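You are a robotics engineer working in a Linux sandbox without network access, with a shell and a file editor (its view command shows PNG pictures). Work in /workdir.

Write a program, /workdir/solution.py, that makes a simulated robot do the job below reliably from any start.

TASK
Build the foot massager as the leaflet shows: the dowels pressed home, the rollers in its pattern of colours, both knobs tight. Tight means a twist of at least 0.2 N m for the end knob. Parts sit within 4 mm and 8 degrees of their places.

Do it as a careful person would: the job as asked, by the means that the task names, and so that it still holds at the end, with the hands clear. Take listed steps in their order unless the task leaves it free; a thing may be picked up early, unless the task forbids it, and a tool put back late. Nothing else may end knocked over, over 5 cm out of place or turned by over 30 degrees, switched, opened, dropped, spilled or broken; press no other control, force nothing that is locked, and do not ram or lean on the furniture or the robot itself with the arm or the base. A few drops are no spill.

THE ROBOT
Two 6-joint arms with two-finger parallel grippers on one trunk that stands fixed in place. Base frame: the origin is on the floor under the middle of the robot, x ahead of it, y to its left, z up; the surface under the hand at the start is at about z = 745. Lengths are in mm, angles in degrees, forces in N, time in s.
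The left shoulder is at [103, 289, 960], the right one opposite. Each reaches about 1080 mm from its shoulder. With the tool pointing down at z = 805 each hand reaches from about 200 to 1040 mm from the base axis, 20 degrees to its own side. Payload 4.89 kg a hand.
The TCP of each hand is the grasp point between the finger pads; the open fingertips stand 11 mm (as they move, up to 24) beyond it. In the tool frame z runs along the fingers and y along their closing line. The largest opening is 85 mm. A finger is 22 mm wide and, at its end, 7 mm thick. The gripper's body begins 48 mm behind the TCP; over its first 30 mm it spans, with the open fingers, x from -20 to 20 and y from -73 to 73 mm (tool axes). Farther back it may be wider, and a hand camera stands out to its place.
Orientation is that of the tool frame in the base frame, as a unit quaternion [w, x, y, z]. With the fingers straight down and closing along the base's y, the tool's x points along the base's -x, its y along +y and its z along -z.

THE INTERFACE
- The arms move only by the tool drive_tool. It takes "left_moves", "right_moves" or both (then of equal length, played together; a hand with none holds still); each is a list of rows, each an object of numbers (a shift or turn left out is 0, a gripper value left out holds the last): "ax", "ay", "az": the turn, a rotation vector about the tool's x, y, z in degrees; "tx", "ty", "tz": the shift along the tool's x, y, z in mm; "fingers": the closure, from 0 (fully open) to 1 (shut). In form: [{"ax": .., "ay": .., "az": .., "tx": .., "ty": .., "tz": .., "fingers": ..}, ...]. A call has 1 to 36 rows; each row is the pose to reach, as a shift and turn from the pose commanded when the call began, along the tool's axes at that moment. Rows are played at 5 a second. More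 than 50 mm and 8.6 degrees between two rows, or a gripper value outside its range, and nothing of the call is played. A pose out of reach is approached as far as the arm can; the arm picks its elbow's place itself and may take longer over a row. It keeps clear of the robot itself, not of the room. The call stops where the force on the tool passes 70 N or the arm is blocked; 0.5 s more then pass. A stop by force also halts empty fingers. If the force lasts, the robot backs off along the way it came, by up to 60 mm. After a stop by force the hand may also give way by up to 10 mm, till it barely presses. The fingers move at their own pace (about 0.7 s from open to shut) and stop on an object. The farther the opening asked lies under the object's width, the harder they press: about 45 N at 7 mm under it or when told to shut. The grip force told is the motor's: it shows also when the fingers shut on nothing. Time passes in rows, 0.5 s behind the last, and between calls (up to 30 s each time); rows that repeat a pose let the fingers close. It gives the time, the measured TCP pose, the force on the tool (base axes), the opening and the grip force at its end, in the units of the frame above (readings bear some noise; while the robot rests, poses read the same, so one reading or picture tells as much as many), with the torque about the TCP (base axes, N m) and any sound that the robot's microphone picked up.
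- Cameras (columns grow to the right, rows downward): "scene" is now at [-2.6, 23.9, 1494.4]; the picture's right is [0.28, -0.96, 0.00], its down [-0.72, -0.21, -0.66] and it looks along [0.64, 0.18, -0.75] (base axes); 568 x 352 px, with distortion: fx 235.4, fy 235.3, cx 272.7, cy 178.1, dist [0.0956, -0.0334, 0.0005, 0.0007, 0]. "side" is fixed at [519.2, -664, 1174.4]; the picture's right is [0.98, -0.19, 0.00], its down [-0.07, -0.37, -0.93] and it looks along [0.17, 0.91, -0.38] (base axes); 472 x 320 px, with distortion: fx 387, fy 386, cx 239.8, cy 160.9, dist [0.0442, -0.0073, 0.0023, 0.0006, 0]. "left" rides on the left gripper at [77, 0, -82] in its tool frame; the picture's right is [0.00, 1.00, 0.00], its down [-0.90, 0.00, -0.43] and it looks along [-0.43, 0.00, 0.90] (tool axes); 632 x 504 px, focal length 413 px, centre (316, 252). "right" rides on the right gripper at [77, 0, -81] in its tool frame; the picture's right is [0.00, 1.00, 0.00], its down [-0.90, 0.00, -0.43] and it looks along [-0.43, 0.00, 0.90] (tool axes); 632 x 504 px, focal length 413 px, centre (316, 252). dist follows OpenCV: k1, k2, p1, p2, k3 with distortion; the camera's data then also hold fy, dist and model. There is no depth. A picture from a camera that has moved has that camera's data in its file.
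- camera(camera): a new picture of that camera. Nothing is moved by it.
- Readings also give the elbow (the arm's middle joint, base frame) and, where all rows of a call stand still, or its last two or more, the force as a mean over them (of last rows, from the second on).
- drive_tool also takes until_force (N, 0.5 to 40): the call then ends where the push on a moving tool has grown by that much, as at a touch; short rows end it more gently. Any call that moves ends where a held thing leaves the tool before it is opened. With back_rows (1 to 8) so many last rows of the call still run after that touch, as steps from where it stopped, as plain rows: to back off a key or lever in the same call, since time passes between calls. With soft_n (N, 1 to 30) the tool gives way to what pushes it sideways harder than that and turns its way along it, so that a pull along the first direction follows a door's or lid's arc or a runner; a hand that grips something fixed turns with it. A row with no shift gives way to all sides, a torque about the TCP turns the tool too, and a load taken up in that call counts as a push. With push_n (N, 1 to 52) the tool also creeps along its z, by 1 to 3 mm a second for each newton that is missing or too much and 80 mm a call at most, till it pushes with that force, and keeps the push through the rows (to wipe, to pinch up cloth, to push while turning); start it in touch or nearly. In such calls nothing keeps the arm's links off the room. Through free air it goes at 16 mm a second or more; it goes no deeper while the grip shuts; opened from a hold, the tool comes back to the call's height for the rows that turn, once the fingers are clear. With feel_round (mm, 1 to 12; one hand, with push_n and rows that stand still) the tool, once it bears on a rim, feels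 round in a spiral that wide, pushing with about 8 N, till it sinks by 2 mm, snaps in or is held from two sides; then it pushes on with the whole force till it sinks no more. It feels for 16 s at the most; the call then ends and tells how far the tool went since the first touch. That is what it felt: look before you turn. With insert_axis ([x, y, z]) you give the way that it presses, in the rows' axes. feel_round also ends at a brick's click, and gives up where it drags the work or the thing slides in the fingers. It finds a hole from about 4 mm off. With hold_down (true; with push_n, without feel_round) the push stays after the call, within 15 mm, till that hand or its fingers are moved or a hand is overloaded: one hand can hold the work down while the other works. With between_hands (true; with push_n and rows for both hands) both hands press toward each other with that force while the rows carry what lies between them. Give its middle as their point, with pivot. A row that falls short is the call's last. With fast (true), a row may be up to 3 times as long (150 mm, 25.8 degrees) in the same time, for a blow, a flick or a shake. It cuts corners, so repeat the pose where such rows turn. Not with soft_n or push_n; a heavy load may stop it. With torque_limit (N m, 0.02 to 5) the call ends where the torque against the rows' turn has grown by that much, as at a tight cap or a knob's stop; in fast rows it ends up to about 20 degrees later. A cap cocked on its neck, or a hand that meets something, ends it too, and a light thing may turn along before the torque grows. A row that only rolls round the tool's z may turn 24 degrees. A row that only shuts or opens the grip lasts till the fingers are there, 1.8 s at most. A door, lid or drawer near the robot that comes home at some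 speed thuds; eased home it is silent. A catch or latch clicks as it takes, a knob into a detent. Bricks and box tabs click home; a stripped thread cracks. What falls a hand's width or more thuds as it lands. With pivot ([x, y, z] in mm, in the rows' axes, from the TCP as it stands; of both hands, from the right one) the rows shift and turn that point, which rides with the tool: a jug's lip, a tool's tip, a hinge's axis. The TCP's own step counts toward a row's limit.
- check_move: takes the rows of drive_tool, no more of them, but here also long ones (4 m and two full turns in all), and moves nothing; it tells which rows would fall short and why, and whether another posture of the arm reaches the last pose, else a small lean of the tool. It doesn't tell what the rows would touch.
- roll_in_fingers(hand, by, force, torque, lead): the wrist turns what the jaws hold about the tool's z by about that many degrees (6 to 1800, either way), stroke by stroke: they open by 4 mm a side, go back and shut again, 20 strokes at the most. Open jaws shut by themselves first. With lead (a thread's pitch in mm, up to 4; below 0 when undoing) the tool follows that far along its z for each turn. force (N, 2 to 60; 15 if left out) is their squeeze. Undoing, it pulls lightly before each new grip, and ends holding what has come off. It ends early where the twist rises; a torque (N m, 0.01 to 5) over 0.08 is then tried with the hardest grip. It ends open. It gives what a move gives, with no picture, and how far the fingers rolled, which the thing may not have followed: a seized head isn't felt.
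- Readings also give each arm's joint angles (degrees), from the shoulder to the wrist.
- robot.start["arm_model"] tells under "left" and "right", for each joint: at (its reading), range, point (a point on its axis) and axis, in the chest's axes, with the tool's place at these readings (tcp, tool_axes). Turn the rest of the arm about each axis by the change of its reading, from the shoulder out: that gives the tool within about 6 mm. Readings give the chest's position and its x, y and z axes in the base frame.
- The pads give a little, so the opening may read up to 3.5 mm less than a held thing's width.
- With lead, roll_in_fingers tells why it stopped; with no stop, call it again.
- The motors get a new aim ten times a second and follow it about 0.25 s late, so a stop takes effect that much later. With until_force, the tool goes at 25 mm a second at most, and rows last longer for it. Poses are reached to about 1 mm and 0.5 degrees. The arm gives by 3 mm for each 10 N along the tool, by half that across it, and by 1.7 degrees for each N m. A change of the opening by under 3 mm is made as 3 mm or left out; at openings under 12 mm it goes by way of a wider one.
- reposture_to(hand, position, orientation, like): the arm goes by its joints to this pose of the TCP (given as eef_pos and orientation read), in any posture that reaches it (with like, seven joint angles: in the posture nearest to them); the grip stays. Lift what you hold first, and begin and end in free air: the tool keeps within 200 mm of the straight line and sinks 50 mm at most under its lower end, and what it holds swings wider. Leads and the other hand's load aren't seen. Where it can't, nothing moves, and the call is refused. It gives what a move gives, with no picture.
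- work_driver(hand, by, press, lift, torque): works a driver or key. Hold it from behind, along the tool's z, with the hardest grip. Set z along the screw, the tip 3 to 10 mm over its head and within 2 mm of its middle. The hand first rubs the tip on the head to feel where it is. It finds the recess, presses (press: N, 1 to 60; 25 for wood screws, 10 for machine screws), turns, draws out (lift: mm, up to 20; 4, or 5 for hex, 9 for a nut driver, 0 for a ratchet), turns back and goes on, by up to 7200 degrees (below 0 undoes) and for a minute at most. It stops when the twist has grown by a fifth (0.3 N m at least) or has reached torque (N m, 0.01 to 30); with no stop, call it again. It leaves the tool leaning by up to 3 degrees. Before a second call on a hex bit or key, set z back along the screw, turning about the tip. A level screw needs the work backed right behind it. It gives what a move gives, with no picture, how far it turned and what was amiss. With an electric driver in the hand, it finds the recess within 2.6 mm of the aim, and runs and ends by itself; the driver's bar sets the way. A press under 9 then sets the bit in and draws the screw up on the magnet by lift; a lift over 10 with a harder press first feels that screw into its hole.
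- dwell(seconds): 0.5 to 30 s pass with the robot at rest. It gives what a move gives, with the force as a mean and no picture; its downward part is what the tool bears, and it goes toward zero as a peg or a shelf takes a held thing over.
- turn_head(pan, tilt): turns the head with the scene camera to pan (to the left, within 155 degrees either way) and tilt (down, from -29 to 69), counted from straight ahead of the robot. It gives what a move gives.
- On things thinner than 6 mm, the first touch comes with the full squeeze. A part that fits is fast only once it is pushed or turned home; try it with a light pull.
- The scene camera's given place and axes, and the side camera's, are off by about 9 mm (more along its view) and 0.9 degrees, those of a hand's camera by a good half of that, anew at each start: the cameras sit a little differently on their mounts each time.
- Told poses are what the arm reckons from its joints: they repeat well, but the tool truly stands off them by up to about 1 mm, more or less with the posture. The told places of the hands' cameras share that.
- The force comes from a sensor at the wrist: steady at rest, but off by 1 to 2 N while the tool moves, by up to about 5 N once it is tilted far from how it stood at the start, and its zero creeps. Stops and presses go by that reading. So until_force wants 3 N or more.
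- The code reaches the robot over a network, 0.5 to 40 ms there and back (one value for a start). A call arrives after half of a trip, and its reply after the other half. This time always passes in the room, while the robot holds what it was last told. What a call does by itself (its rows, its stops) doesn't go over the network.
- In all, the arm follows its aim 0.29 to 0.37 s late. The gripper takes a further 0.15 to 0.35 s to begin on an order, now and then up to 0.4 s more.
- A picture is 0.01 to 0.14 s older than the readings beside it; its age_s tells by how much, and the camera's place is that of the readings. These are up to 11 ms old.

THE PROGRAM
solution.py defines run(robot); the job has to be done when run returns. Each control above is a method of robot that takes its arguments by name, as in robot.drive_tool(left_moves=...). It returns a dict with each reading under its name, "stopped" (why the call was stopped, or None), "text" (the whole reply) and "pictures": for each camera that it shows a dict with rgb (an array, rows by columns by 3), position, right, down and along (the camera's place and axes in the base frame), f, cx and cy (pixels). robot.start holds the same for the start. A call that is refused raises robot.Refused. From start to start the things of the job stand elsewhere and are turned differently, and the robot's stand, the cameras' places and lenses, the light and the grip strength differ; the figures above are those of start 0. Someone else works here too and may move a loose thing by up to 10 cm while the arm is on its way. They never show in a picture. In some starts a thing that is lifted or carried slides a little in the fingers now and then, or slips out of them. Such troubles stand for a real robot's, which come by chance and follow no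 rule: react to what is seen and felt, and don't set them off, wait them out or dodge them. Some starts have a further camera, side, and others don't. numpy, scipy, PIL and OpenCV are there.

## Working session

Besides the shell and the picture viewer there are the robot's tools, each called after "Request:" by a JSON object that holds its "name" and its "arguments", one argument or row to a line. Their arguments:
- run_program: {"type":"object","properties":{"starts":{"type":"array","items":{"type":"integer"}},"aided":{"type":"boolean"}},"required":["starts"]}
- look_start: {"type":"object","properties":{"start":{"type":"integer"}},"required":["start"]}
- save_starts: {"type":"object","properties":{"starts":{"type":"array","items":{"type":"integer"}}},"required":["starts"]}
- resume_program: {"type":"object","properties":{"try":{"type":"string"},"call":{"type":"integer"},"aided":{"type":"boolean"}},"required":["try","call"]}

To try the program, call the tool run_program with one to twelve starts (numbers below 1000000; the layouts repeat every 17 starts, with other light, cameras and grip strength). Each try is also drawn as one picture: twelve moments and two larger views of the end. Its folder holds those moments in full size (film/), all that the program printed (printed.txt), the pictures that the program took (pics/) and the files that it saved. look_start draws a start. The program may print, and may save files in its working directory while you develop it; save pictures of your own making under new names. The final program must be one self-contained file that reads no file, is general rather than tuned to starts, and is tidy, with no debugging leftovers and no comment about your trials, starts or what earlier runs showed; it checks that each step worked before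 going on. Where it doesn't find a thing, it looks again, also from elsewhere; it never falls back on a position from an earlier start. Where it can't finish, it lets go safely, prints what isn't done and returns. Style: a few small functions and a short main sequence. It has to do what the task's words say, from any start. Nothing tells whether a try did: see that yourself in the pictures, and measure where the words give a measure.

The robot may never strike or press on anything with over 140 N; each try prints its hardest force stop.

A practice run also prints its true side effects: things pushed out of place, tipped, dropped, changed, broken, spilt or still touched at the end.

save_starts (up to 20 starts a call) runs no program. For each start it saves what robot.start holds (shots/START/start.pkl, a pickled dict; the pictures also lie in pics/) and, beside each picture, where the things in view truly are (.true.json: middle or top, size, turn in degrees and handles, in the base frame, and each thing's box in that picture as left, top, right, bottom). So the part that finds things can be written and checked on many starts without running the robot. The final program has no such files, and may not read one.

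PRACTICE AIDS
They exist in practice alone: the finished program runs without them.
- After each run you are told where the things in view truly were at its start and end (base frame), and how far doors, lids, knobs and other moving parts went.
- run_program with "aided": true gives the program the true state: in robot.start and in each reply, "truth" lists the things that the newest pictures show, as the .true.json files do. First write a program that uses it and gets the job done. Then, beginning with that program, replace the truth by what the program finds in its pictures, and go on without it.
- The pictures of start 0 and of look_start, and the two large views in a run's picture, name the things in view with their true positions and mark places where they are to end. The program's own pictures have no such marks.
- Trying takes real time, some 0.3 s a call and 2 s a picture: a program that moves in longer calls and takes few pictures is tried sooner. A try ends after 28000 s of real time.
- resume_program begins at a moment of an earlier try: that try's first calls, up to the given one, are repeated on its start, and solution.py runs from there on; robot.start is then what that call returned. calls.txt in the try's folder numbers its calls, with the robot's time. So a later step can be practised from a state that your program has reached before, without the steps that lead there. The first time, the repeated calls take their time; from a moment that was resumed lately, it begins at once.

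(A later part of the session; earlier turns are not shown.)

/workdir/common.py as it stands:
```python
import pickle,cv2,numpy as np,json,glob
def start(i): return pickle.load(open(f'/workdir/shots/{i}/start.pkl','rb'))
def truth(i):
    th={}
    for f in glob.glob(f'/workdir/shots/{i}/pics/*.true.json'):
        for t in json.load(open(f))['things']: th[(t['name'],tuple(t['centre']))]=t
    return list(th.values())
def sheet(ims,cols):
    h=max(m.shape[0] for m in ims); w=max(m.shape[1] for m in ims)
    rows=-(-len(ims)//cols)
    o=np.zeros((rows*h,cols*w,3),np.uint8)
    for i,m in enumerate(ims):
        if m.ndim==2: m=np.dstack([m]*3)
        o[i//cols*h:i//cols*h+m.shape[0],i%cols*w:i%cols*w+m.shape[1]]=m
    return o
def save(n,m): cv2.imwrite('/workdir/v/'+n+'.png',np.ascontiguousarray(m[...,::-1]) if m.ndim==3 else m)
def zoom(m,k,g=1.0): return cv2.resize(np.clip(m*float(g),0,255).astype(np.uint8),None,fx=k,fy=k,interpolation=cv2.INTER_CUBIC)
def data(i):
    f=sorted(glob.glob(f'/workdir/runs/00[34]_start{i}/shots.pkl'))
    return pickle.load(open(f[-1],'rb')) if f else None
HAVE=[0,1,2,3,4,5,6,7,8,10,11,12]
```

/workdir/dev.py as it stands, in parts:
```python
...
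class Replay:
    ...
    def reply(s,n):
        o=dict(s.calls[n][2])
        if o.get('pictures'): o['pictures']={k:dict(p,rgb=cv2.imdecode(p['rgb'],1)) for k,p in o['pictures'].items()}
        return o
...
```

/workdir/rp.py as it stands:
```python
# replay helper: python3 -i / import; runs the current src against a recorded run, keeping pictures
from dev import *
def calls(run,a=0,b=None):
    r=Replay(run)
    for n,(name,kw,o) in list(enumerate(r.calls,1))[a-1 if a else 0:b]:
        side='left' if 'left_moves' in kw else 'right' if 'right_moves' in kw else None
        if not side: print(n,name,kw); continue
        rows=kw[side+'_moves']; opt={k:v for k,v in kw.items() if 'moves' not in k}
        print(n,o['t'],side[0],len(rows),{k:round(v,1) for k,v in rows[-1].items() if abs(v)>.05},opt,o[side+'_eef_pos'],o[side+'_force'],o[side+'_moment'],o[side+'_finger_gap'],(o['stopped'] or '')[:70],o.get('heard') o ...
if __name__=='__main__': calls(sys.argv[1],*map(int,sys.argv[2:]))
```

Request:
{"name": "run_program", "arguments": {
  "starts": [26,29,33,19,20,21],
  "aided": true
}}

```text
start 26: the program ran to its end; ended at 918 s after 506 calls; force stops 0; side effects: none; picture: runs/018_start26/film.png
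truly, at the start (base frame, mm): massager frame middle [619.0, 179.0, 827.0], turned -92.0 degrees; ribbed roller middle [663.0, 476.0, 765.0], turned -124.0 degrees; ribbed roller middle [575.0, 495.0, 765.0], turned 174.0 degrees; ribbed roller middle [621.0, -167.0, 765.0], turned 1.0 degrees; brown studded roller middle [533.0, 387.0, 760.0], turned 101.0 degrees; red studded roller middle [463.0, 182.0, 760.0], turned -150.0 degrees; brown studded roller middle [643.0, -16.0, 760.0], turned -114.0 degrees; red studded roller middle [518.0, -131.0, 760.0], turned 14.0 degrees; red studded roller middle [727.0, 412.0, 760.0], turned -11.0 degrees; brown studded roller middle [670.0, -95.0, 760.0], turned 110.0 degrees; red studded roller middle [493.0, -23.0, 760.0], turned 88.0 degrees; brown studded roller middle [628.0, 355.0, 760.0], turned 32.0 degrees; ribbed roller middle [537.0, 141.0, 765.0], turned 113.0 degrees; ribbed roller middle [730.0, -224.0, 765.0], turned 136.0 degrees; ribbed roller middle [513.0, 55.0, 765.0], turned 57.0 degrees; side rail middle [775.0, 207.0, 753.0], turned 74.0 degrees
truly, at the end (base frame, mm): massager frame middle [624.0, 183.0, 827.0], turned -87.0 degrees; ribbed roller middle [621.0, 263.0, 861.0], turned 108.0 degrees; ribbed roller middle [628.0, 102.0, 861.0], turned 173.0 degrees; ribbed roller middle [621.0, 263.0, 821.0], turned -21.0 degrees; brown studded roller middle [627.0, 155.0, 866.0], turned 33.0 degrees; red studded roller middle [627.0, 155.0, 776.0], turned -146.0 degrees; brown studded roller middle [623.0, 209.0, 776.0], turned -84.0 degrees; red studded roller middle [627.0, 155.0, 836.0], turned 5.0 degrees; red studded roller middle [624.0, 209.0, 866.0], turned -111.0 degrees; brown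 studded roller middle [627.0, 156.0, 806.0], turned 146.0 degrees; red studded roller middle [623.0, 209.0, 806.0], turned 107.0 degrees; brown studded roller middle [624.0, 209.0, 836.0], turned -5.0 degrees; ribbed roller middle [629.0, 101.0, 781.0], turned -12.0 degrees; ribbed roller middle [628.0, 101.0, 821.0], turned -171.0 degrees; ribbed roller middle [621.0, 263.0, 781.0], turned 31.0 degrees; side rail middle [625.0, 182.0, 891.0], turned -87.0 degrees

start 29: the program ran to its end; ended at 1086 s after 578 calls; force stops 0; side effects: none; picture: runs/018_start29/film.png
truly, at the start (base frame, mm): massager frame middle [717.0, 131.0, 827.0], turned 100.0 degrees; ribbed roller middle [663.0, 306.0, 765.0], turned -21.0 degrees; ribbed roller middle [617.0, 100.0, 765.0], turned -138.0 degrees; ribbed roller middle [982.0, 84.0, 765.0], turned -82.0 degrees; brown studded roller middle [845.0, 252.0, 760.0], turned -94.0 degrees; red studded roller middle [655.0, 486.0, 760.0], turned 140.0 degrees; brown studded roller middle [887.0, -93.0, 760.0], turned -141.0 degrees; red studded roller middle [839.0, -27.0, 760.0], turned -86.0 degrees; red studded roller middle [789.0, 358.0, 760.0], turned -13.0 degrees; brown studded roller middle [805.0, -260.0, 760.0], turned -97.0 degrees; red studded roller middle [718.0, -220.0, 760.0], turned -5.0 degrees; brown studded roller middle [786.0, 466.0, 760.0], turned -8.0 degrees; ribbed roller middle [895.0, 468.0, 765.0], turned 42.0 degrees; ribbed roller middle [707.0, -92.0, 765.0], turned -33.0 degrees; ribbed roller middle [1021.0, -178.0, 765.0], turned 38.0 degrees; side rail middle [915.0, 195.0, 753.0], turned -90.0 degrees
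truly, at the end (base frame, mm): massager frame middle [723.0, 138.0, 827.0], turned 106.0 degrees; ribbed roller middle [746.0, 61.0, 781.0], turned -49.0 degrees; ribbed roller middle [701.0, 216.0, 781.0], turned -173.0 degrees; ribbed roller middle [745.0, 61.0, 821.0], turned 8.0 degrees; brown studded roller middle [716.0, 164.0, 776.0], turned -131.0 degrees; red studded roller middle [716.0, 165.0, 866.0], turned 32.0 degrees; brown studded roller middle [716.0, 165.0, 836.0], turned -99.0 degrees; red studded roller middle [731.0, 113.0, 836.0], turned -43.0 degrees; red studded roller middle [731.0, 112.0, 776.0], turned -45.0 degrees; brown studded roller middle [731.0, 112.0, 806.0], turned -42.0 degrees; red studded roller middle [716.0, 165.0, 806.0], turned 51.0 degrees; brown studded roller middle [731.0, 113.0, 866.0], turned -126.0 degrees; ribbed roller middle [701.0, 216.0, 861.0], turned -78.0 degrees; ribbed roller middle [701.0, 216.0, 821.0], turned -49.0 degrees; ribbed roller middle [746.0, 61.0, 861.0], turned 102.0 degrees; side rail middle [724.0, 138.0, 891.0], turned 106.0 degrees
Setback: a red part slipped out of the fingers
Setback: a knob part slipped out of the fingers

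start 33: the program ran to its end; ended at 33 s after 26 calls; force stops 0; side effects: none; picture: runs/018_start33/film.png
truly, at the start (base frame, mm): massager frame middle [510.0, 108.0, 827.0], turned -94.0 degrees; ribbed roller middle [498.0, 345.0, 765.0], turned -91.0 degrees; ribbed roller middle [682.0, 397.0, 765.0], turned 122.0 degrees; ribbed roller middle [388.0, -80.0, 765.0], turned -173.0 degrees; brown studded roller middle [407.0, 36.0, 760.0], turned -35.0 degrees; red studded roller middle [576.0, 316.0, 760.0], turned 154.0 degrees; brown studded roller middle [402.0, -179.0, 760.0], turned 179.0 degrees; red studded roller middle [687.0, -192.0, 760.0], turned 9.0 degrees; red studded roller middle [728.0, 216.0, 760.0], turned 92.0 degrees; brown studded roller middle [476.0, -143.0, 760.0], turned -178.0 degrees; red studded roller middle [393.0, 221.0, 760.0], turned -110.0 degrees; brown studded roller middle [404.0, 309.0, 760.0], turned -135.0 degrees; ribbed roller middle [594.0, 209.0, 765.0], turned -137.0 degrees; ribbed roller middle [489.0, -52.0, 765.0], turned 8.0 degrees; ribbed roller middle [548.0, -158.0, 765.0], turned -48.0 degrees; side rail middle [665.0, 195.0, 753.0], turned -90.0 degrees
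truly, at the end (base frame, mm): massager frame middle [510.0, 108.0, 827.0], turned -94.0 degrees; ribbed roller middle [498.0, 345.0, 765.0], turned -91.0 degrees; ribbed roller middle [682.0, 397.0, 765.0], turned 122.0 degrees; ribbed roller middle [388.0, -80.0, 765.0], turned -173.0 degrees; brown studded roller middle [407.0, 36.0, 760.0], turned -35.0 degrees; red studded roller middle [576.0, 316.0, 760.0], turned 154.0 degrees; brown studded roller middle [402.0, -179.0, 760.0], turned 179.0 degrees; red studded roller middle [687.0, -192.0, 760.0], turned 9.0 degrees; red studded roller middle [728.0, 216.0, 760.0], turned 92.0 degrees; brown studded roller middle [476.0, -143.0, 760.0], turned -178.0 degrees; red studded roller middle [393.0, 221.0, 760.0], turned -110.0 degrees; brown studded roller middle [404.0, 309.0, 760.0], turned -135.0 degrees; ribbed roller middle [594.0, 209.0, 765.0], turned -137.0 degrees; ribbed roller middle [489.0, -52.0, 765.0], turned 8.0 degrees; ribbed roller middle [548.0, -158.0, 765.0], turned -48.0 degrees; side rail middle [665.0, 195.0, 753.0], turned -90.0 degrees
CRASH

start 19: the program ran to its end; ended at 210 s after 135 calls; force stops 0; side effects: none; picture: runs/018_start19/film.png
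truly, at the start (base frame, mm): massager frame middle [781.0, 204.0, 827.0], turned -89.0 degrees; ribbed roller middle [659.0, 349.0, 765.0], turned 117.0 degrees; ribbed roller middle [715.0, 603.0, 765.0], turned -2.0 degrees; ribbed roller middle [843.0, -49.0, 765.0], turned -134.0 degrees; brown studded roller middle [714.0, 540.0, 760.0], turned 81.0 degrees; red studded roller middle [828.0, 435.0, 760.0], turned 114.0 degrees; brown studded roller middle [928.0, 125.0, 760.0], turned -41.0 degrees; red studded roller middle [709.0, 4.0, 760.0], turned 168.0 degrees; red studded roller middle [755.0, 414.0, 760.0], turned -148.0 degrees; brown studded roller middle [730.0, -142.0, 760.0], turned -152.0 degrees; red studded roller middle [673.0, 200.0, 760.0], turned 44.0 degrees; brown studded roller middle [632.0, 460.0, 760.0], turned -13.0 degrees; ribbed roller middle [829.0, 529.0, 765.0], turned 136.0 degrees; ribbed roller middle [674.0, 136.0, 765.0], turned -178.0 degrees; ribbed roller middle [638.0, 13.0, 765.0], turned 98.0 degrees; side rail middle [908.0, 282.0, 753.0], turned 59.0 degrees
truly, at the end (base frame, mm): massager frame middle [781.0, 204.0, 827.0], turned -89.0 degrees; ribbed roller middle [659.0, 349.0, 765.0], turned 117.0 degrees; ribbed roller middle [715.0, 603.0, 765.0], turned -2.0 degrees; ribbed roller middle [843.0, -49.0, 765.0], turned -134.0 degrees; brown studded roller middle [714.0, 540.0, 760.0], turned 81.0 degrees; red studded roller middle [828.0, 435.0, 760.0], turned 114.0 degrees; brown studded roller middle [928.0, 125.0, 760.0], turned -41.0 degrees; red studded roller middle [709.0, 4.0, 760.0], turned 168.0 degrees; red studded roller middle [755.0, 414.0, 760.0], turned -148.0 degrees; brown studded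 roller middle [730.0, -142.0, 760.0], turned -152.0 degrees; red studded roller middle [673.0, 200.0, 760.0], turned 44.0 degrees; brown studded roller middle [632.0, 460.0, 760.0], turned -13.0 degrees; ribbed roller middle [829.0, 529.0, 765.0], turned 136.0 degrees; ribbed roller middle [674.0, 136.0, 765.0], turned -178.0 degrees; ribbed roller middle [638.0, 13.0, 765.0], turned 98.0 degrees; side rail middle [908.0, 282.0, 753.0], turned 59.0 degrees
Setback: a dowel part did not stay in its place
Setback: no dowel part was found
Setback: no dowel part was found
Not done: dowel, brown, red, red, brown, brown, red, red, brown, ribbed, ribbed, ribbed, ribbed, ribbed, ribbed, rail, knob, knob

start 20: the program ran to its end; ended at 484 s after 276 calls; force stops 0; side effects: none; picture: runs/018_start20/film.png
truly, at the start (base frame, mm): massager frame middle [755.0, 146.0, 827.0], turned -93.0 degrees; ribbed roller middle [766.0, 306.0, 765.0], turned -163.0 degrees; ribbed roller middle [846.0, 282.0, 765.0], turned -105.0 degrees; ribbed roller middle [725.0, -32.0, 765.0], turned -123.0 degrees; brown studded roller middle [759.0, 399.0, 760.0], turned 57.0 degrees; red studded roller middle [628.0, -36.0, 760.0], turned 74.0 degrees; brown studded roller middle [938.0, -15.0, 760.0], turned -18.0 degrees; red studded roller middle [645.0, -124.0, 760.0], turned 105.0 degrees; red studded roller middle [985.0, 150.0, 760.0], turned -100.0 degrees; brown studded roller middle [789.0, -155.0, 760.0], turned 162.0 degrees; red studded roller middle [723.0, -129.0, 760.0], turned -152.0 degrees; brown studded roller middle [743.0, 522.0, 760.0], turned -55.0 degrees; ribbed roller middle [687.0, 314.0, 765.0], turned -45.0 degrees; ribbed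 roller middle [660.0, 242.0, 765.0], turned 114.0 degrees; ribbed roller middle [797.0, -6.0, 765.0], turned -180.0 degrees; side rail middle [915.0, 195.0, 753.0], turned -90.0 degrees
truly, at the end (base frame, mm): massager frame middle [755.0, 146.0, 827.0], turned -93.0 degrees; ribbed roller middle [766.0, 306.0, 765.0], turned -163.0 degrees; ribbed roller middle [846.0, 282.0, 765.0], turned -105.0 degrees; ribbed roller middle [725.0, -32.0, 765.0], turned -123.0 degrees; brown studded roller middle [756.0, 173.0, 776.0], turned 35.0 degrees; red studded roller middle [754.0, 119.0, 776.0], turned 63.0 degrees; brown studded roller middle [757.0, 172.0, 836.0], turned 13.0 degrees; red studded roller middle [756.0, 172.0, 806.0], turned 87.0 degrees; red studded roller middle [985.0, 150.0, 760.0], turned -100.0 degrees; brown studded roller middle [754.0, 119.0, 806.0], turned -158.0 degrees; red studded roller middle [754.0, 118.0, 836.0], turned -106.0 degrees; brown studded roller middle [743.0, 522.0, 760.0], turned -55.0 degrees; ribbed roller middle [687.0, 314.0, 765.0], turned -45.0 degrees; ribbed roller middle [660.0, 242.0, 765.0], turned 114.0 degrees; ribbed roller middle [797.0, -6.0, 765.0], turned -180.0 degrees; side rail middle [915.0, 195.0, 753.0], turned -90.0 degrees
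Setback: the fingers met something on the way to a red part
Setback: the fingers met something on the way to a red part
Setback: the fingers met something on the way to a red part
Not done: red, brown, ribbed, ribbed, ribbed, ribbed, ribbed, ribbed, rail, knob, knob

start 21: the program ran to its end; ended at 1154 s after 631 calls; force stops 0; side effects: none; picture: runs/018_start21/film.png
truly, at the start (base frame, mm): massager frame middle [780.0, 115.0, 827.0], turned -90.0 degrees; ribbed roller middle [694.0, 307.0, 765.0], turned 61.0 degrees; ribbed roller middle [816.0, 391.0, 765.0], turned -178.0 degrees; ribbed roller middle [875.0, 49.0, 765.0], turned -178.0 degrees; brown studded roller middle [791.0, 472.0, 760.0], turned -125.0 degrees; red studded roller middle [845.0, 110.0, 760.0], turned -98.0 degrees; brown studded roller middle [637.0, -88.0, 760.0], turned -99.0 degrees; red studded roller middle [955.0, -129.0, 760.0], turned -25.0 degrees; red studded roller middle [686.0, 83.0, 760.0], turned -72.0 degrees; brown studded roller middle [887.0, -22.0, 760.0], turned -114.0 degrees; red studded roller middle [633.0, 177.0, 760.0], turned 147.0 degrees; brown studded roller middle [704.0, 175.0, 760.0], turned -96.0 degrees; ribbed roller middle [898.0, 370.0, 765.0], turned 66.0 degrees; ribbed roller middle [725.0, -142.0, 765.0], turned 160.0 degrees; ribbed roller middle [780.0, 277.0, 765.0], turned -72.0 degrees; side rail middle [920.0, 196.0, 753.0], turned -90.0 degrees
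truly, at the end (base frame, mm): massager frame middle [789.0, 116.0, 827.0], turned -93.0 degrees; ribbed roller middle [785.0, 35.0, 781.0], turned 9.0 degrees; ribbed roller middle [794.0, 196.0, 861.0], turned 106.0 degrees; ribbed roller middle [784.0, 35.0, 861.0], turned -31.0 degrees; brown studded roller middle [788.0, 89.0, 866.0], turned 81.0 degrees; red studded roller middle [788.0, 89.0, 836.0], turned 46.0 degrees; brown studded roller middle [788.0, 89.0, 806.0], turned -124.0 degrees; red studded roller middle [791.0, 143.0, 866.0], turned 19.0 degrees; red studded roller middle [788.0, 89.0, 776.0], turned -99.0 degrees; brown studded roller middle [791.0, 143.0, 836.0], turned -83.0 degrees; red studded roller middle [791.0, 143.0, 806.0], turned 132.0 degrees; brown studded roller middle [790.0, 143.0, 776.0], turned -116.0 degrees; ribbed roller middle [793.0, 196.0, 821.0], turned 13.0 degrees; ribbed roller middle [784.0, 34.0, 821.0], turned 137.0 degrees; ribbed roller middle [793.0, 196.0, 781.0], turned -114.0 degrees; side rail middle [789.0, 115.0, 891.0], turned 87.0 degrees
Setback: the fingers missed a brown part
Setback: a ribbed part slipped out of the fingers
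```

```bash
cd /workdir; tail -12 runs/018_start33/log.txt | cut -c1-200; echo == 19; cat runs/018_start19/log.txt | cut -c1-190; echo == 20; tail -22 runs/018_start20/log.txt | cut -c1-190
```

```text
                ~~~~~~~~~^^^^^^^^^^^^^^^^^^^^
  File "solution.py", line 414, in calibrate
    x, counts = fit(views, placing, [3, 3, 3, .8, .8, .8, 1] + [10, 10, 2] * len(planks), (16, 12, 6, 3, 2))
                ~~~^^^^^^^^^^^^^^^^^^^^^^^^^^^^^^^^^^^^^^^^^^^^^^^^^^^^^^^^^^^^^^^^^^^^^^^^^^^^^^^^^^^^^^^^^
  File "solution.py", line 187, in fit
    for (picture, outlines), placed in zip(views, placing(x * spread))]
                                                  ~~~~~~~^^^^^^^^^^^^
  File "solution.py", line 411, in placing
    return inverse(pose(rough + x[:3], x[3:6])) @ np.concatenate([[hand], told @ shifts[[n for _, n in sights]]])
                                                                          ~~~~~^~~~~~~~~~~~~~~~~~~~~~~~~~~~~~~~
ValueError: matmul: Input operand 1 has a mismatch in its core dimension 0, with gufunc signature (n?,k),(k,m?)->(n?,m?) (size 0 is different from 4)

== 19
STEP dowel [27.  0.  7.] call 0 t 0
  planks [(array([908.58, 282.77, 744.64]), np.float64(0.58)), (array([781.77, 204.24, 743.  ]), np.float64(0.84))]
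  survey {'rail': 1, 'stand': 1, 'dowel': 2, 'brown': 4, 'ribbed': 6, 'red': 4, 'knob': 2}
 cost [16. 17.]
 pick dowel [954.73 -58.   749.  ] right [ 27. -28.]
  seen 0.91 [1.41 0.19 0.  ] wood
  gap 11.9 [-0.3 -0.7  0.6 -0.2  0.  -0.3]
  grip dowel 0.96 [ 1.7 -0.9  0.4  0.1  2.  -0. ]
  frame 0.92 [-1.7  1.   1.2 -0.2] truth [-0.2 -1.5  0.1]
 put [ 46. -28.] at [780.23 229.5  751.22]
  try True [-0.  -0.9  4.5 -0.3 -0.1 -0.4] z 10.7 [-0.8  0.1 13.1]
  frame 0.88 [-0.1 -0.3  0.4 -0.1] truth [ 0.  -1.6 -0. ]
  on 0.95 [-0.6 -0.1  1.7 -0.1  0.5 -0. ]
  touch [ 0.93 -0.12  5.35] [-0.2  0.4  0.7]
   ! 54 88 drive_tool snap 
  press [ 2.83 -1.22 -0.55] [-0.2 -0.5 49.5] snap
STEP dowel [-27.   0.   7.] call 56 t 90.7
 cost [19. 23.]
 pick dowel [957.61  -4.15 749.  ] left [-18. -35.]
  seen 0.9 [2.65 1.23 0.  ] wood
  gap 11.5 [-0.1  0.2  0.1 -0.1  0.1 -0.3]
  grip dowel 0.86 [ 0.4 -1.  -8.2  0.1 -0.9 -0. ]
  frame 0.99 [-0.2 -1.2  0.2  0.1] truth [ 1.2 -1.7  0.1]
 put [ 76. -35.] at [782.74 175.3  751.89]
  try True [-0.1  0.4  2.5  0.3 -0.2  0.1] z 9.4 [-1.7  1.6  9.3]
  frame 0.61 [ 0.   0.4 -0.3  0.2] truth [ 0.8 -1.7  0.2]
  on 0.26 [-0.4  0.  -0.1  0.1 -0.1  0. ]
SETBACK 78 a dowel part did not stay in its place
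  planks [(array([781.67, 202.93, 743.28]), np.float64(0.83)), (array([908.6 , 282.01, 744.34]), np.float64(0.44))]
  survey {'rail': 1, 'stand': 1, 'brown': 4, 'ribbed': 6, 'red': 4, 'knob': 3}
  frame 0.63 [-0.2  1.   1.   0.1] truth [-0.3 -1.3  0.2]
  on 0.31 [-0.2  0.3 -0.7 -0.4 -0.  -0. ]
SETBACK 105 no dowel part was found
  planks [(array([782.38, 203.82, 742.84]), np.float64(0.8)), (array([908.84, 283.08, 744.81]), np.float64(0.44))]
  survey {'rail': 1, 'stand': 1, 'brown': 4, 'ribbed': 6, 'red': 4, 'knob': 2}
  frame 0.56 [-0.3  1.3  1.4  0.1] truth [ 0.  -0.5  0.3]
  on 0.14 [ 0.3  0.5  0.   0.7 -0.5  0. ]
SETBACK 133 no dowel part was found
== 20
  on 0.76 [-0.2 -0.4 -0.   0.   0.   0. ]
STEP red [ 27.   0. 106.] call 194 t 335.9
 cost [14. 22.]
 pick red [985.78 150.08 745.  ] left [-15. -28.]
  seen 0.65 [-1.05  0.8   0.  ] red
SETBACK 199 the fingers met something on the way to a red part
  planks [(array([916.02, 194.89, 743.15]), np.float64(0.33)), (array([755.37, 145.36, 743.73]), np.float64(0.79))]
  survey {'rail': 1, 'stand': 1, 'ribbed': 6, 'brown': 1, 'red': 1, 'knob': 2}
  frame 0.75 [-0.9  0.6  1.   0.4] truth [-0.3 -1.5  0.5]
  on 0.16 [-0.7 -0.1 -0.   0.   0.   0. ]
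 cost [14. 21.]
 pick red [985.88 149.54 745.  ] left [-15. -28.]
  seen 0.65 [-1.53  1.01  0.  ] red
SETBACK 235 the fingers met something on the way to a red part
  planks [(array([916.24, 196.1 , 743.86]), np.float64(0.27)), (array([756.25, 146.64, 743.35]), np.float64(0.67))]
  survey {'rail': 1, 'stand': 1, 'ribbed': 6, 'brown': 1, 'red': 1, 'knob': 2}
  frame 0.79 [-1.4  1.9  1.4  0.2] truth [-0.7 -0.7  0.4]
  on 0.33 [-0.9  0.  -0.1  0.   0.   0. ]
 cost [14. 21.]
 pick red [985.43 150.44 745.  ] left [-15. -28.]
  seen 0.64 [-0.51  0.25  0.  ] red
SETBACK 270 the fingers met something on the way to a red part
```

```bash
cd /workdir; for s in 26 29 21; do echo == $s; grep -v "  turn [-0-9]* .*False" runs/018_start$s/log.txt | sed -n '/STEP rail/,$p' | grep -v "^   ! .*torque grew" | cut -c1-150; done
```

```text
== 26
STEP rail [  0.   0. 138.] call 339 t 557.1
 cost [3. 3.]
 pick rail [774.43 207.24 745.  ] left [74. -0.]
  seen 1.0 [0.86 1.16 0.  ] wood
  gap 53.9 [-0.2  0.3 -0.4 -0.1  0.2 -0. ]
  grip rail 0.98 [-2.7 -2.1  0.6  0.1 -0.3  0.1]
  grip rail 0.96 [-2.5 -2.   0.7  0.3 -0.4  0.1]
  grip rail 0.92 [-2.6 -2.3  0.2  0.3 -0.4  0.1]
  grip rail 0.84 [-2.5 -2.1 -0.1  0.3 -0.2  0.1]
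  frame 0.68 [ 0.9  0.2 -0.3 -0.2] truth [-1.7  1.8  0.2]
 put [-92.  -0.] at [616.29 180.81 883.99]
  try True [-0.3  0.8 24.8  0.2 -0.2 -0.2] z 163.8 [-0.6  0.   1.1]
  grip rail 0.98 [-2.7 -2.3  0.3  0.3 -0.3  0. ]
  try True [-0.7  0.4 -0.8  0.  -0.2  0. ] z 138.1 [-2.6  0.3  1.8]
  try False [-0.5  0.7 -0.9  0.2 -0.2  0. ] z 138.1 [-2.5  3.2  4.8]
  frame 1.0 [-0.7 -0.6 -1.2 -0.1] truth [-1.1  1.1  0.1]
  on 1.0 [-0. -0. -0.  0.  0.  0.]
STEP knob [ 81.   0. 154.] call 371 t 606.6
 cost [ 0. 12.]
 pick knob [732.2   14.47 745.  ] left [-15.  -0.]
  seen 0.99 [ 0.28 -0.4   0.  ] black
  gap 28.5 [ 0.1  0.1 -0.2  0.2  0.3 -0.1]
  grip knob 1.0 [-0.8  0.2  2.7  0.  -0.4 -0. ]
  frame 1.0 [-0.6 -1.6 -0.1 -0. ] truth [0.5 0.5 0. ]
 put [-2. -0.] at [621.26 260.41 898.68]
  try True [-0.7  0.2  8.6  0.3  0.   0.5] z 162.3 [-1.4  0.3  0.8]
  frame 0.87 [ 1.9  2.  -0.6  0. ] truth [-1.4  2.4  0.1]
  on 0.87 [ 0.5 -0.6  9.9  0.   0.  -0. ]
  turn 320 [619.5 262.7 926.2] -84 [-1.6 -0.6  0.4] [ 0.2  -0.1  -0.22] 28.8 True
  turn 25 [619.  262.5 926.7] 2 [-1.1  0.5  1.7] [-0.51 -0.09  0.07] 28.5 True
  frame 0.75 [ 0.  -6.8  0.7  4.8] truth [-0.6  0.2 -0.1]
  on 0.94 [ 0.3  0.9  3.   0.   0.  -0. ]
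STEP knob [-81.   0. 154.] call 437 t 759.6
 cost [ 0. 12.]
 pick knob [790.91  36.5  745.  ] left [-15.  -0.]
  seen 0.95 [ 0.38 -0.11  0.  ] black
  gap 28.8 [ 0.1 -0.1  0.1 -0.2  0.1 -0.3]
  grip knob 1.0 [-1.1 -0.3  2.2 -0.  -0.2 -0. ]
  frame 1.0 [0.1 0.1 0.  0. ] truth [-0.7  0.3 -0.1]
 put [-12.  -0.] at [627.41 100.41 898.73]
  try True [ 0.4 -0.9  8.7  0.1 -0.1  0.2] z 162.4 [-0.8 -0.9  1.4]
  frame 0.84 [ 1.6 -0.3 -0.4  0.3] truth [-1.5  2.9  0.2]
  on 0.83 [ 0.  -0.  10.6  0.   0.   0. ]
  turn 320 [628.1 102.  928.7] -86 [-0.6  0.4  1.4] [ 0.04 -0.02 -0.2 ] 28.8 True
  turn 25 [628.3 102.  928.5] 5 [-1.5  0.9  1.4] [-0.16 -0.12 -0.01] 28.8 True
  frame 0.78 [-0.  -0.4  0.6 -0. ] truth [-0.1 -0.1  0.2]
  on 0.91 [ 0.4  1.5  3.1  0.   0.  -0. ]
== 29
STEP rail [  0.   0. 138.] call 369 t 647.2
 cost [20. 14.]
 pick rail [914.4  195.06 745.  ] left [90. 14.]
  seen 0.88 [ 0.23 -0.19  0.  ] wood
  gap 54.0 [ 0.2  0.4 -0.7 -0.1 -0.1  0.1]
  grip rail 0.93 [-2.6 -2.4 -5.   0.   0.  -0. ]
  grip rail 0.94 [-2.6 -2.  -5.   0.  -0.  -0. ]
  grip rail 0.87 [-2.6 -2.5 -4.7 -0.1 -0.3 -0.1]
  grip rail 0.88 [-2.4 -2.5 -4.7 -0.2 -0.3 -0.1]
  frame 0.73 [-1.9  3.2  0.   0. ] truth [-2.5 -1.1 -0.3]
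 put [-79.  14.] at [713.54 131.91 883.36]
  try True [ 0.2 -0.2 26.2 -0.  -0.2  0.1] z 164.5 [-0.8  0.6  1.3]
  grip rail 0.98 [-2.7 -2.2 -5.2 -0.2 -0.2 -0.1]
  try True [ 0.1  0.2 -0.5 -0.1 -0.1  0.2] z 137.8 [-0.8  0.3  1.2]
  try False [ 0.1  0.2 -0.5 -0.1 -0.1  0.2] z 137.8 [-1.7  1.1  4.8]
  frame 1.0 [-1.2 -0.5 -1.7  0.3] truth [-1.8 -2.1  0. ]
  on 1.0 [-0. -0. -0.  0.  0.  0.]
STEP knob [ 81.   0. 154.] call 402 t 702.3
 cost [ 0. 12.]
 pick knob [635.99 -45.34 745.  ] left [-30.  -0.]
  seen 0.96 [-2.65 -2.12  0.  ] black
  gap 28.8 [ 0.3 -0.2 -0.7 -0.   0.1 -0.1]
  grip knob 1.0 [-0.6 -0.6  1.3 -0.  -0.4 -0. ]
  frame 0.98 [-0.6 -1.8 -0.1 -0. ] truth [ 0.1 -2.4 -0. ]
 put [-4. -0.] at [700.67 210.14 897.64]
  try True [ 0.2  0.4  9.7 -0.3 -0.3 -0.1] z 162.3 [-1.2  1.2  0.5]
  frame 0.71 [ 2.8  0.5  0.4 -0.3] truth [-1.9  0.3 -0.4]
  on 0.86 [ 0.4 -0.4 10.1  0.   0.   0. ]
  turn 320 [700.5 213.3 926.3] -84 [-0.6  0.8  1.7] [ 0.1   0.11 -0.26] 28.4 True
  turn 25 [700.4 212.8 926. ] 2 [0.4 1.  1.2] [-0.03  0.03 -0.3 ] 28.4 True
  frame 0.31 [-0.3 -5.3  0.9  3.9] truth [-2.7 -3.  -1.5]
  frame 0.68 [ 0.  -8.2 -0.1  5.6] truth [ 0.1 -2.2  0.3]
  on 0.95 [0.4 1.1 2.9 0.  0.  0. ]
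STEP knob [-81.   0. 154.] call 468 t 856.4
 cost [inf 12.]
 relay 5.153312171792065 5.000066041562183 12.096835819682667
 pick knob [861.98 406.79 745.  ] left [45. -7.]
  seen 0.95 [ 0.23 -0.86  0.  ] black
  gap 28.8 [ 0.7 -0.4 -0.2 -0.1 -0.3  0.1]
   ! 477 874 drive_tool thud stopped in row 5 (left hand): the held thing left the tool; the commanded pose is now the measured one
SETBACK 477 a knob part slipped out of the fingers
  planks [(array([722.92, 136.13, 744.53]), np.float64(0.65))]
  survey {'stand': 1, 'knob': 1}
  frame 0.76 [ 0.4 -0.2 -0.1 -0.1] truth [-0.  -0.4  0.4]
  on 0.0 [-0.  0.  0.  0.  0. -0.]
 cost [ 2. 17.]
 pick knob [897.98 356.   745.  ] left [ 0. -0.]
  seen 0.97 [-0.18 -1.13  0.  ] black
  gap 28.8 [-0.3 -0.2  0.2 -0.2 -0.  -0. ]
  grip knob 1.0 [-0.9 -0.4  1.2 -0.  -0.3  0. ]
  frame 1.0 [-1.7  0.8 -0.7 -0.1] truth [-0.3 -2.2  0.4]
 put [-14.  -0.] at [745.5   57.03 897.74]
  try True [-1.  -0.5  9.3 -0.3  0.3 -0.2] z 162.0 [-1.1  0.4 -0.8]
  frame 0.69 [ 2.5  0.8  0.2 -0.2] truth [-1.8  0.9  0.2]
  on 0.87 [ 0.1 -0.1 10.2  0.   0.   0. ]
  turn 320 [744.7  59.1 928.1] -83 [-0.2  0.4  0.5] [-0.04 -0.04 -0.2 ] 28.8 True
  turn 25 [744.   59.1 928.2] 7 [-0.1  0.2  0.3] [-0.03  0.03 -0.11] 28.8 True
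  frame 0.77 [-0.5 -1.  -0.3 -0.2] truth [-0.7 -1.4 -0.1]
  on 0.97 [ 0.5  1.4  2.8  0.   0.  -0. ]
== 21
STEP rail [  0.   0. 138.] call 436 t 738.1
 cost [24. 13.]
 pick rail [921.17 196.91 745.  ] left [90. 21.]
  seen 1.0 [ 0.3  -3.08  0.  ] wood
  gap 54.0 [-0.5 -0.4 -0.1  0.1 -0.2  0.1]
  grip rail 0.95 [0.8 2.  0.  0.  0.1 0.2]
  grip rail 0.95 [0.8 2.  0.5 0.1 0.1 0.2]
  frame 0.6 [ 0.5  0.7 -0.2  1.8] truth [ 4.4 -0.2  0.2]
 put [-92.  21.] at [783.37 116.8  883.98]
  try True [ 0.2 -0.2 25.1  0.4 -0.  -0. ] z 164.0 [ 0.8 -0.5 -1. ]
  grip rail 0.98 [ 0.6  2.1  0.   0.1 -0.1  0.2]
  try True [-0.1 -0.1 25.3 -0.  -0.1 -0. ] z 164.3 [0.7 0.5 0.2]
  grip rail 0.99 [ 0.7  2.1  0.2  0.1 -0.1  0.2]
  try True [-0.1 -0.1 25.3 -0.1  0.   0. ] z 164.3 [0.8 0.3 0.2]
  grip rail 0.98 [ 1.   2.   0.1  0.  -0.   0.1]
  try True [-0.5  0.5 25.2  0.3  0.1 -0.1] z 164.2 [ 1.8 -0.9  0.5]
  grip rail 0.99 [0.9 1.6 0.3 0.  0.  0.2]
  try True [-0.  -0.1 -0.6  0.3  0.2 -0.3] z 138.4 [ 0.9 -0.1 -0.6]
  try False [ 0.1  0.1 -0.6  0.1  0.1 -0.1] z 138.3 [1.6 0.3 3.6]
  frame 1.0 [ 0.4  1.4 -1.6 -0.3] truth [ 3.   0.2 -0. ]
  on 1.0 [-0.  0. -0.  0.  0. -0.]
STEP knob [ 81.   0. 154.] call 480 t 801.5
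 cost [ 0. 12.]
 pick knob [758.6  354.94 745.  ] left [-0. -0.]
  seen 0.91 [-0.16 -0.85  0.  ] black
  gap 28.9 [-0.4  0.3  0.   0.2  0.2 -0.2]
  grip knob 1.0 [-0.7  0.5  1.5 -0.  -0.6 -0. ]
  frame 1.0 [-0.2  1.9 -0.1  0. ] truth [ 1.  0. -0.]
 put [-0. -0.] at [780.08 198.02 898.31]
  try True [-0.1  0.2  9.3  0.3  0.2 -0.1] z 162.7 [-1.1  0.   0.2]
  frame 0.74 [-0.8 -4.4  0.3  0.7] truth [ 4.4 -1.7 -0.3]
  on 0.87 [ 0.6 -0.1 10.   0.   0.  -0. ]
  turn 320 [783.5 197.4 926.4] -82 [-0.6  1.8  0.8] [-0.26 -0.05 -0.15] 28.5 True
  turn 25 [784.  197.5 926. ] 5 [0.4 0.8 1.3] [-0.21  0.   -0.23] 28.9 True
  frame 0.7 [ 0.5  1.1  0.5 -1.6] truth [ 1.4 -1.2  0.1]
  on 0.97 [ 0.4  1.2  2.1  0.   0.  -0. ]
STEP knob [-81.   0. 154.] call 547 t 955.2
 cost [inf 12.]
 relay 22.979079352209535 17.599324429311924 12.036167090303437
 pick knob [954.45  -5.11 745.  ] right [ 14. -35.]
  seen 0.96 [-1.08 -1.4   0.  ] black
  gap 28.5 [ 0.2 -0.  -0.5  0.1  0.1 -0. ]
 pick knob [702.14 -58.13 745.  ] left [-31.  -0.]
  seen 0.94 [ 1.72 -0.01  0.  ] black
  gap 28.9 [ 0.7  0.4 -0.3 -0.1 -0.   0. ]
  grip knob 0.95 [-1.4  0.6  2.  -0.  -0.5 -0. ]
  frame 0.76 [ 0.2  0.3 -0.1  0.2] truth [ 1.1 -1.1  0.3]
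 put [-16.  -0.] at [782.01  35.95 898.97]
  try True [-0.4 -0.6  8.9 -0.2 -0.4  0.3] z 162.9 [-1.4  1.   0.7]
  frame 0.71 [-2.  -2.1 -0.  -0.7] truth [ 4.1 -2.1  0.5]
  on 0.86 [0.3 0.3 9.6 0.  0.  0. ]
  turn 320 [783.8  34.5 928.1] -78 [ 0.5 -0.2  0.4] [-0.04 -0.04 -0.14] 28.5 True
  turn 25 [783.1  34.2 928.2] 6 [-0.8  0.7  2.7] [0.13 0.03 0.13] 28.9 True
  frame 0.79 [ 0.5 -5.1 -0.1 -1.7] truth [ 1.2 -0.8 -0.2]
  on 0.89 [0.4 1.7 2.1 0.  0.  0. ]
```

```bash
cd /workdir; python3 rp.py 018_start19 62 80 | cut -c1-200; python3 rp.py 018_start20 196 200 | cut -c1-200; cat > t33.py <<'E'
from dev import *
def raw(run,ns,g=1.3):
    r=Replay(run); return [zoom(list(r.reply(n-1)['pictures'].values())[0]['rgb'],1,g) for n in ns]
def cams(run,a=0,b=9999):
    return [n for n,c in enumerate(Replay(run).calls,1) if c[0]=='camera' and a<=n<=b]
if __name__=='__main__':
    ims=raw('018_start19',cams('018_start19',58,79))+raw('018_start20',cams('018_start20',196,199))
    ims+=raw('018_start19',cams('018_start19',80,104)[6:8])
    save('a',sheet(ims,3))
E
python3 t33.py
```

```text
62 101.5 l 3 {'tx': -17.3, 'tz': -24.5} {} [955.7, -1.8, 912.1] [-1.3, 0.1, 0.0] [-0.04, -0.17, -0.04] 11.5  
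63 103.3 l 6 {'tx': -96.5, 'ty': 0.2, 'tz': -137.4} {} [955.5, -1.7, 1080.3] [-1.4, -0.2, 0.4] [0.01, -0.15, -0.01] 11.5  
64 106.8 l 14 {'tx': 171.9, 'ty': -33.2, 'tz': -120.5, 'ax': -53.8, 'ay': 0.1, 'az': -76.7} {} [746.1, 31.9, 1080.6] [0.0, 0.7, -0.6] [-0.05, 0.0, 0.03] 11.5  
65 108.2 l 4 {'tx': 55.7, 'ty': 0.1, 'tz': 77.7, 'ax': -0.1, 'ay': -0.3, 'az': -0.4} {} [745.8, 31.0, 985.3] [-0.3, 0.5, -0.5] [-0.04, -0.03, 0.03] 11.5  
66 camera {'camera': 'left'}
67 109.7 l 4 {'tx': -54.8, 'ty': -0.1, 'tz': -77.3} {} [745.3, 31.3, 1079.8] [-0.4, 1.1, -0.3] [-0.13, -0.06, -0.01] 11.5  
68 111.5 l 5 {'tx': -117.7, 'ty': -0.4, 'tz': 83.0, 'ax': -0.3, 'ay': 0.6, 'az': -0.3} {} [780.4, 170.8, 1080.1] [-0.1, 0.5, -0.5] [-0.04, -0.02, 0.03] 11.5  
69 113.2 l 6 {'tx': 93.1, 'ty': -1.2, 'tz': 135.1, 'ax': 0.3, 'az': -0.1} {} [782.2, 170.1, 915.4] [-0.5, 0.7, -0.5] [-0.06, -0.06, 0.01] 11.5  
70 114.2 l 2 {'tx': 5.6, 'ty': 1.7, 'tz': 8.8, 'ax': -0.2, 'ay': 0.1, 'az': 0.2} {} [780.2, 171.5, 905.9] [-0.3, 0.8, -0.7] [-0.06, -0.05, 0.02] 11.5  
71 115.2 l 2 {'tx': 0.9, 'ty': -0.7, 'tz': 0.5, 'ax': 0.2, 'ay': -0.1} {} [780.6, 170.6, 904.5] [-0.5, 0.9, -0.4] [-0.1, -0.06, 0.0] 11.5  
72 116.2 l 2 {'tx': -0.5, 'ty': -0.1, 'tz': -0.2, 'ax': -0.4, 'ay': 0.2, 'az': -0.2} {} [781.6, 170.9, 904.8] [-0.4, 0.8, -0.3] [-0.1, -0.04, 0.01] 11.5  
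73 119.2 l 12 {'tx': 9.1, 'ty': 0.8, 'tz': 12.9, 'ax': 0.2, 'ay': -0.1} {'until_force': 14} [780.8, 170.2, 894.5] [-1.7, 1.6, 9.3] [0.02, 0.11, 0.02] 11.5  
74 121.1 l 2 {} {} [780.7, 170.2, 894.5] [-0.3, 1.0, -0.4] [-0.1, -0.04, 0.02] 25.9  
75 122.5 l 4 {'tx': -51.7, 'ty': 0.4, 'tz': -74.3} {} [779.6, 171.6, 979.5] [-0.6, 0.5, -0.8] [-0.01, -0.08, -0.02] 25.9  
76 123.5 l 2 {'tx': -2.2, 'ty': -1.4, 'tz': -5.1, 'ax': -0.6, 'ay': -0.2, 'az': 0.4} {} [780.8, 170.6, 984.9] [-0.1, 0.7, -0.6] [-0.05, -0.02, 0.01] 25.9  
77 125.3 l 6 {'tx': -33.5, 'ty': -0.8, 'tz': 23.2, 'ax': 0.4, 'ay': 34.8, 'az': -0.1} {} [791.1, 209.4, 985.2] [-0.1, 0.2, -0.9] [-0.03, -0.01, -0.02] 85.0  
78 camera {'camera': 'left'}
79 128.2 l 11 {'tx': -274.2, 'ty': 229.3, 'tz': -94.1, 'ax': 3.3, 'ay': -6.5, 'az': 51.3} {} [631.9, 529.3, 1079.1] [-0.3, 0.2, -0.5] [-0.05, -0.05, -0.01] 85.0  
80 camera {'camera': 'left'}
196 346.9 l 23 {'tx': -619.9, 'ty': -421.2, 'tz': 436.4, 'ax': 6.1, 'ay': -27.5, 'az': 24.1} {} [980.1, 153.6, 983.2] [-0.4, 1.9, 1.3] [-0.24, 0.03, -0.15] 55.2  
197 348.4 l 4 {'tx': 53.9, 'ty': -2.2, 'tz': 104.0, 'ax': 0.2, 'ay': -0.4, 'az': 0.1} {} [980.6, 151.1, 866.2] [-0.2, 1.8, 1.5] [-0.23, 0.05, -0.15] 55.2  
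198 camera {'camera': 'left'}
199 353.0 l 4 {'tx': 44.1, 'ty': 1.2, 'tz': 78.6, 'ax': -0.1, 'ay': 0.2, 'az': 0.2} {'until_force': 6} [980.9, 151.9, 790.8] [-0.2, 1.8, 0.9] [-0.24, 0.04, -0.16] 55.2  
200 354.4 l 2 {} {} [981.0, 152.6, 789.3] [0.0, 2.3, 1.3] [-0.29, 0.08, -0.19] 67.2  
```

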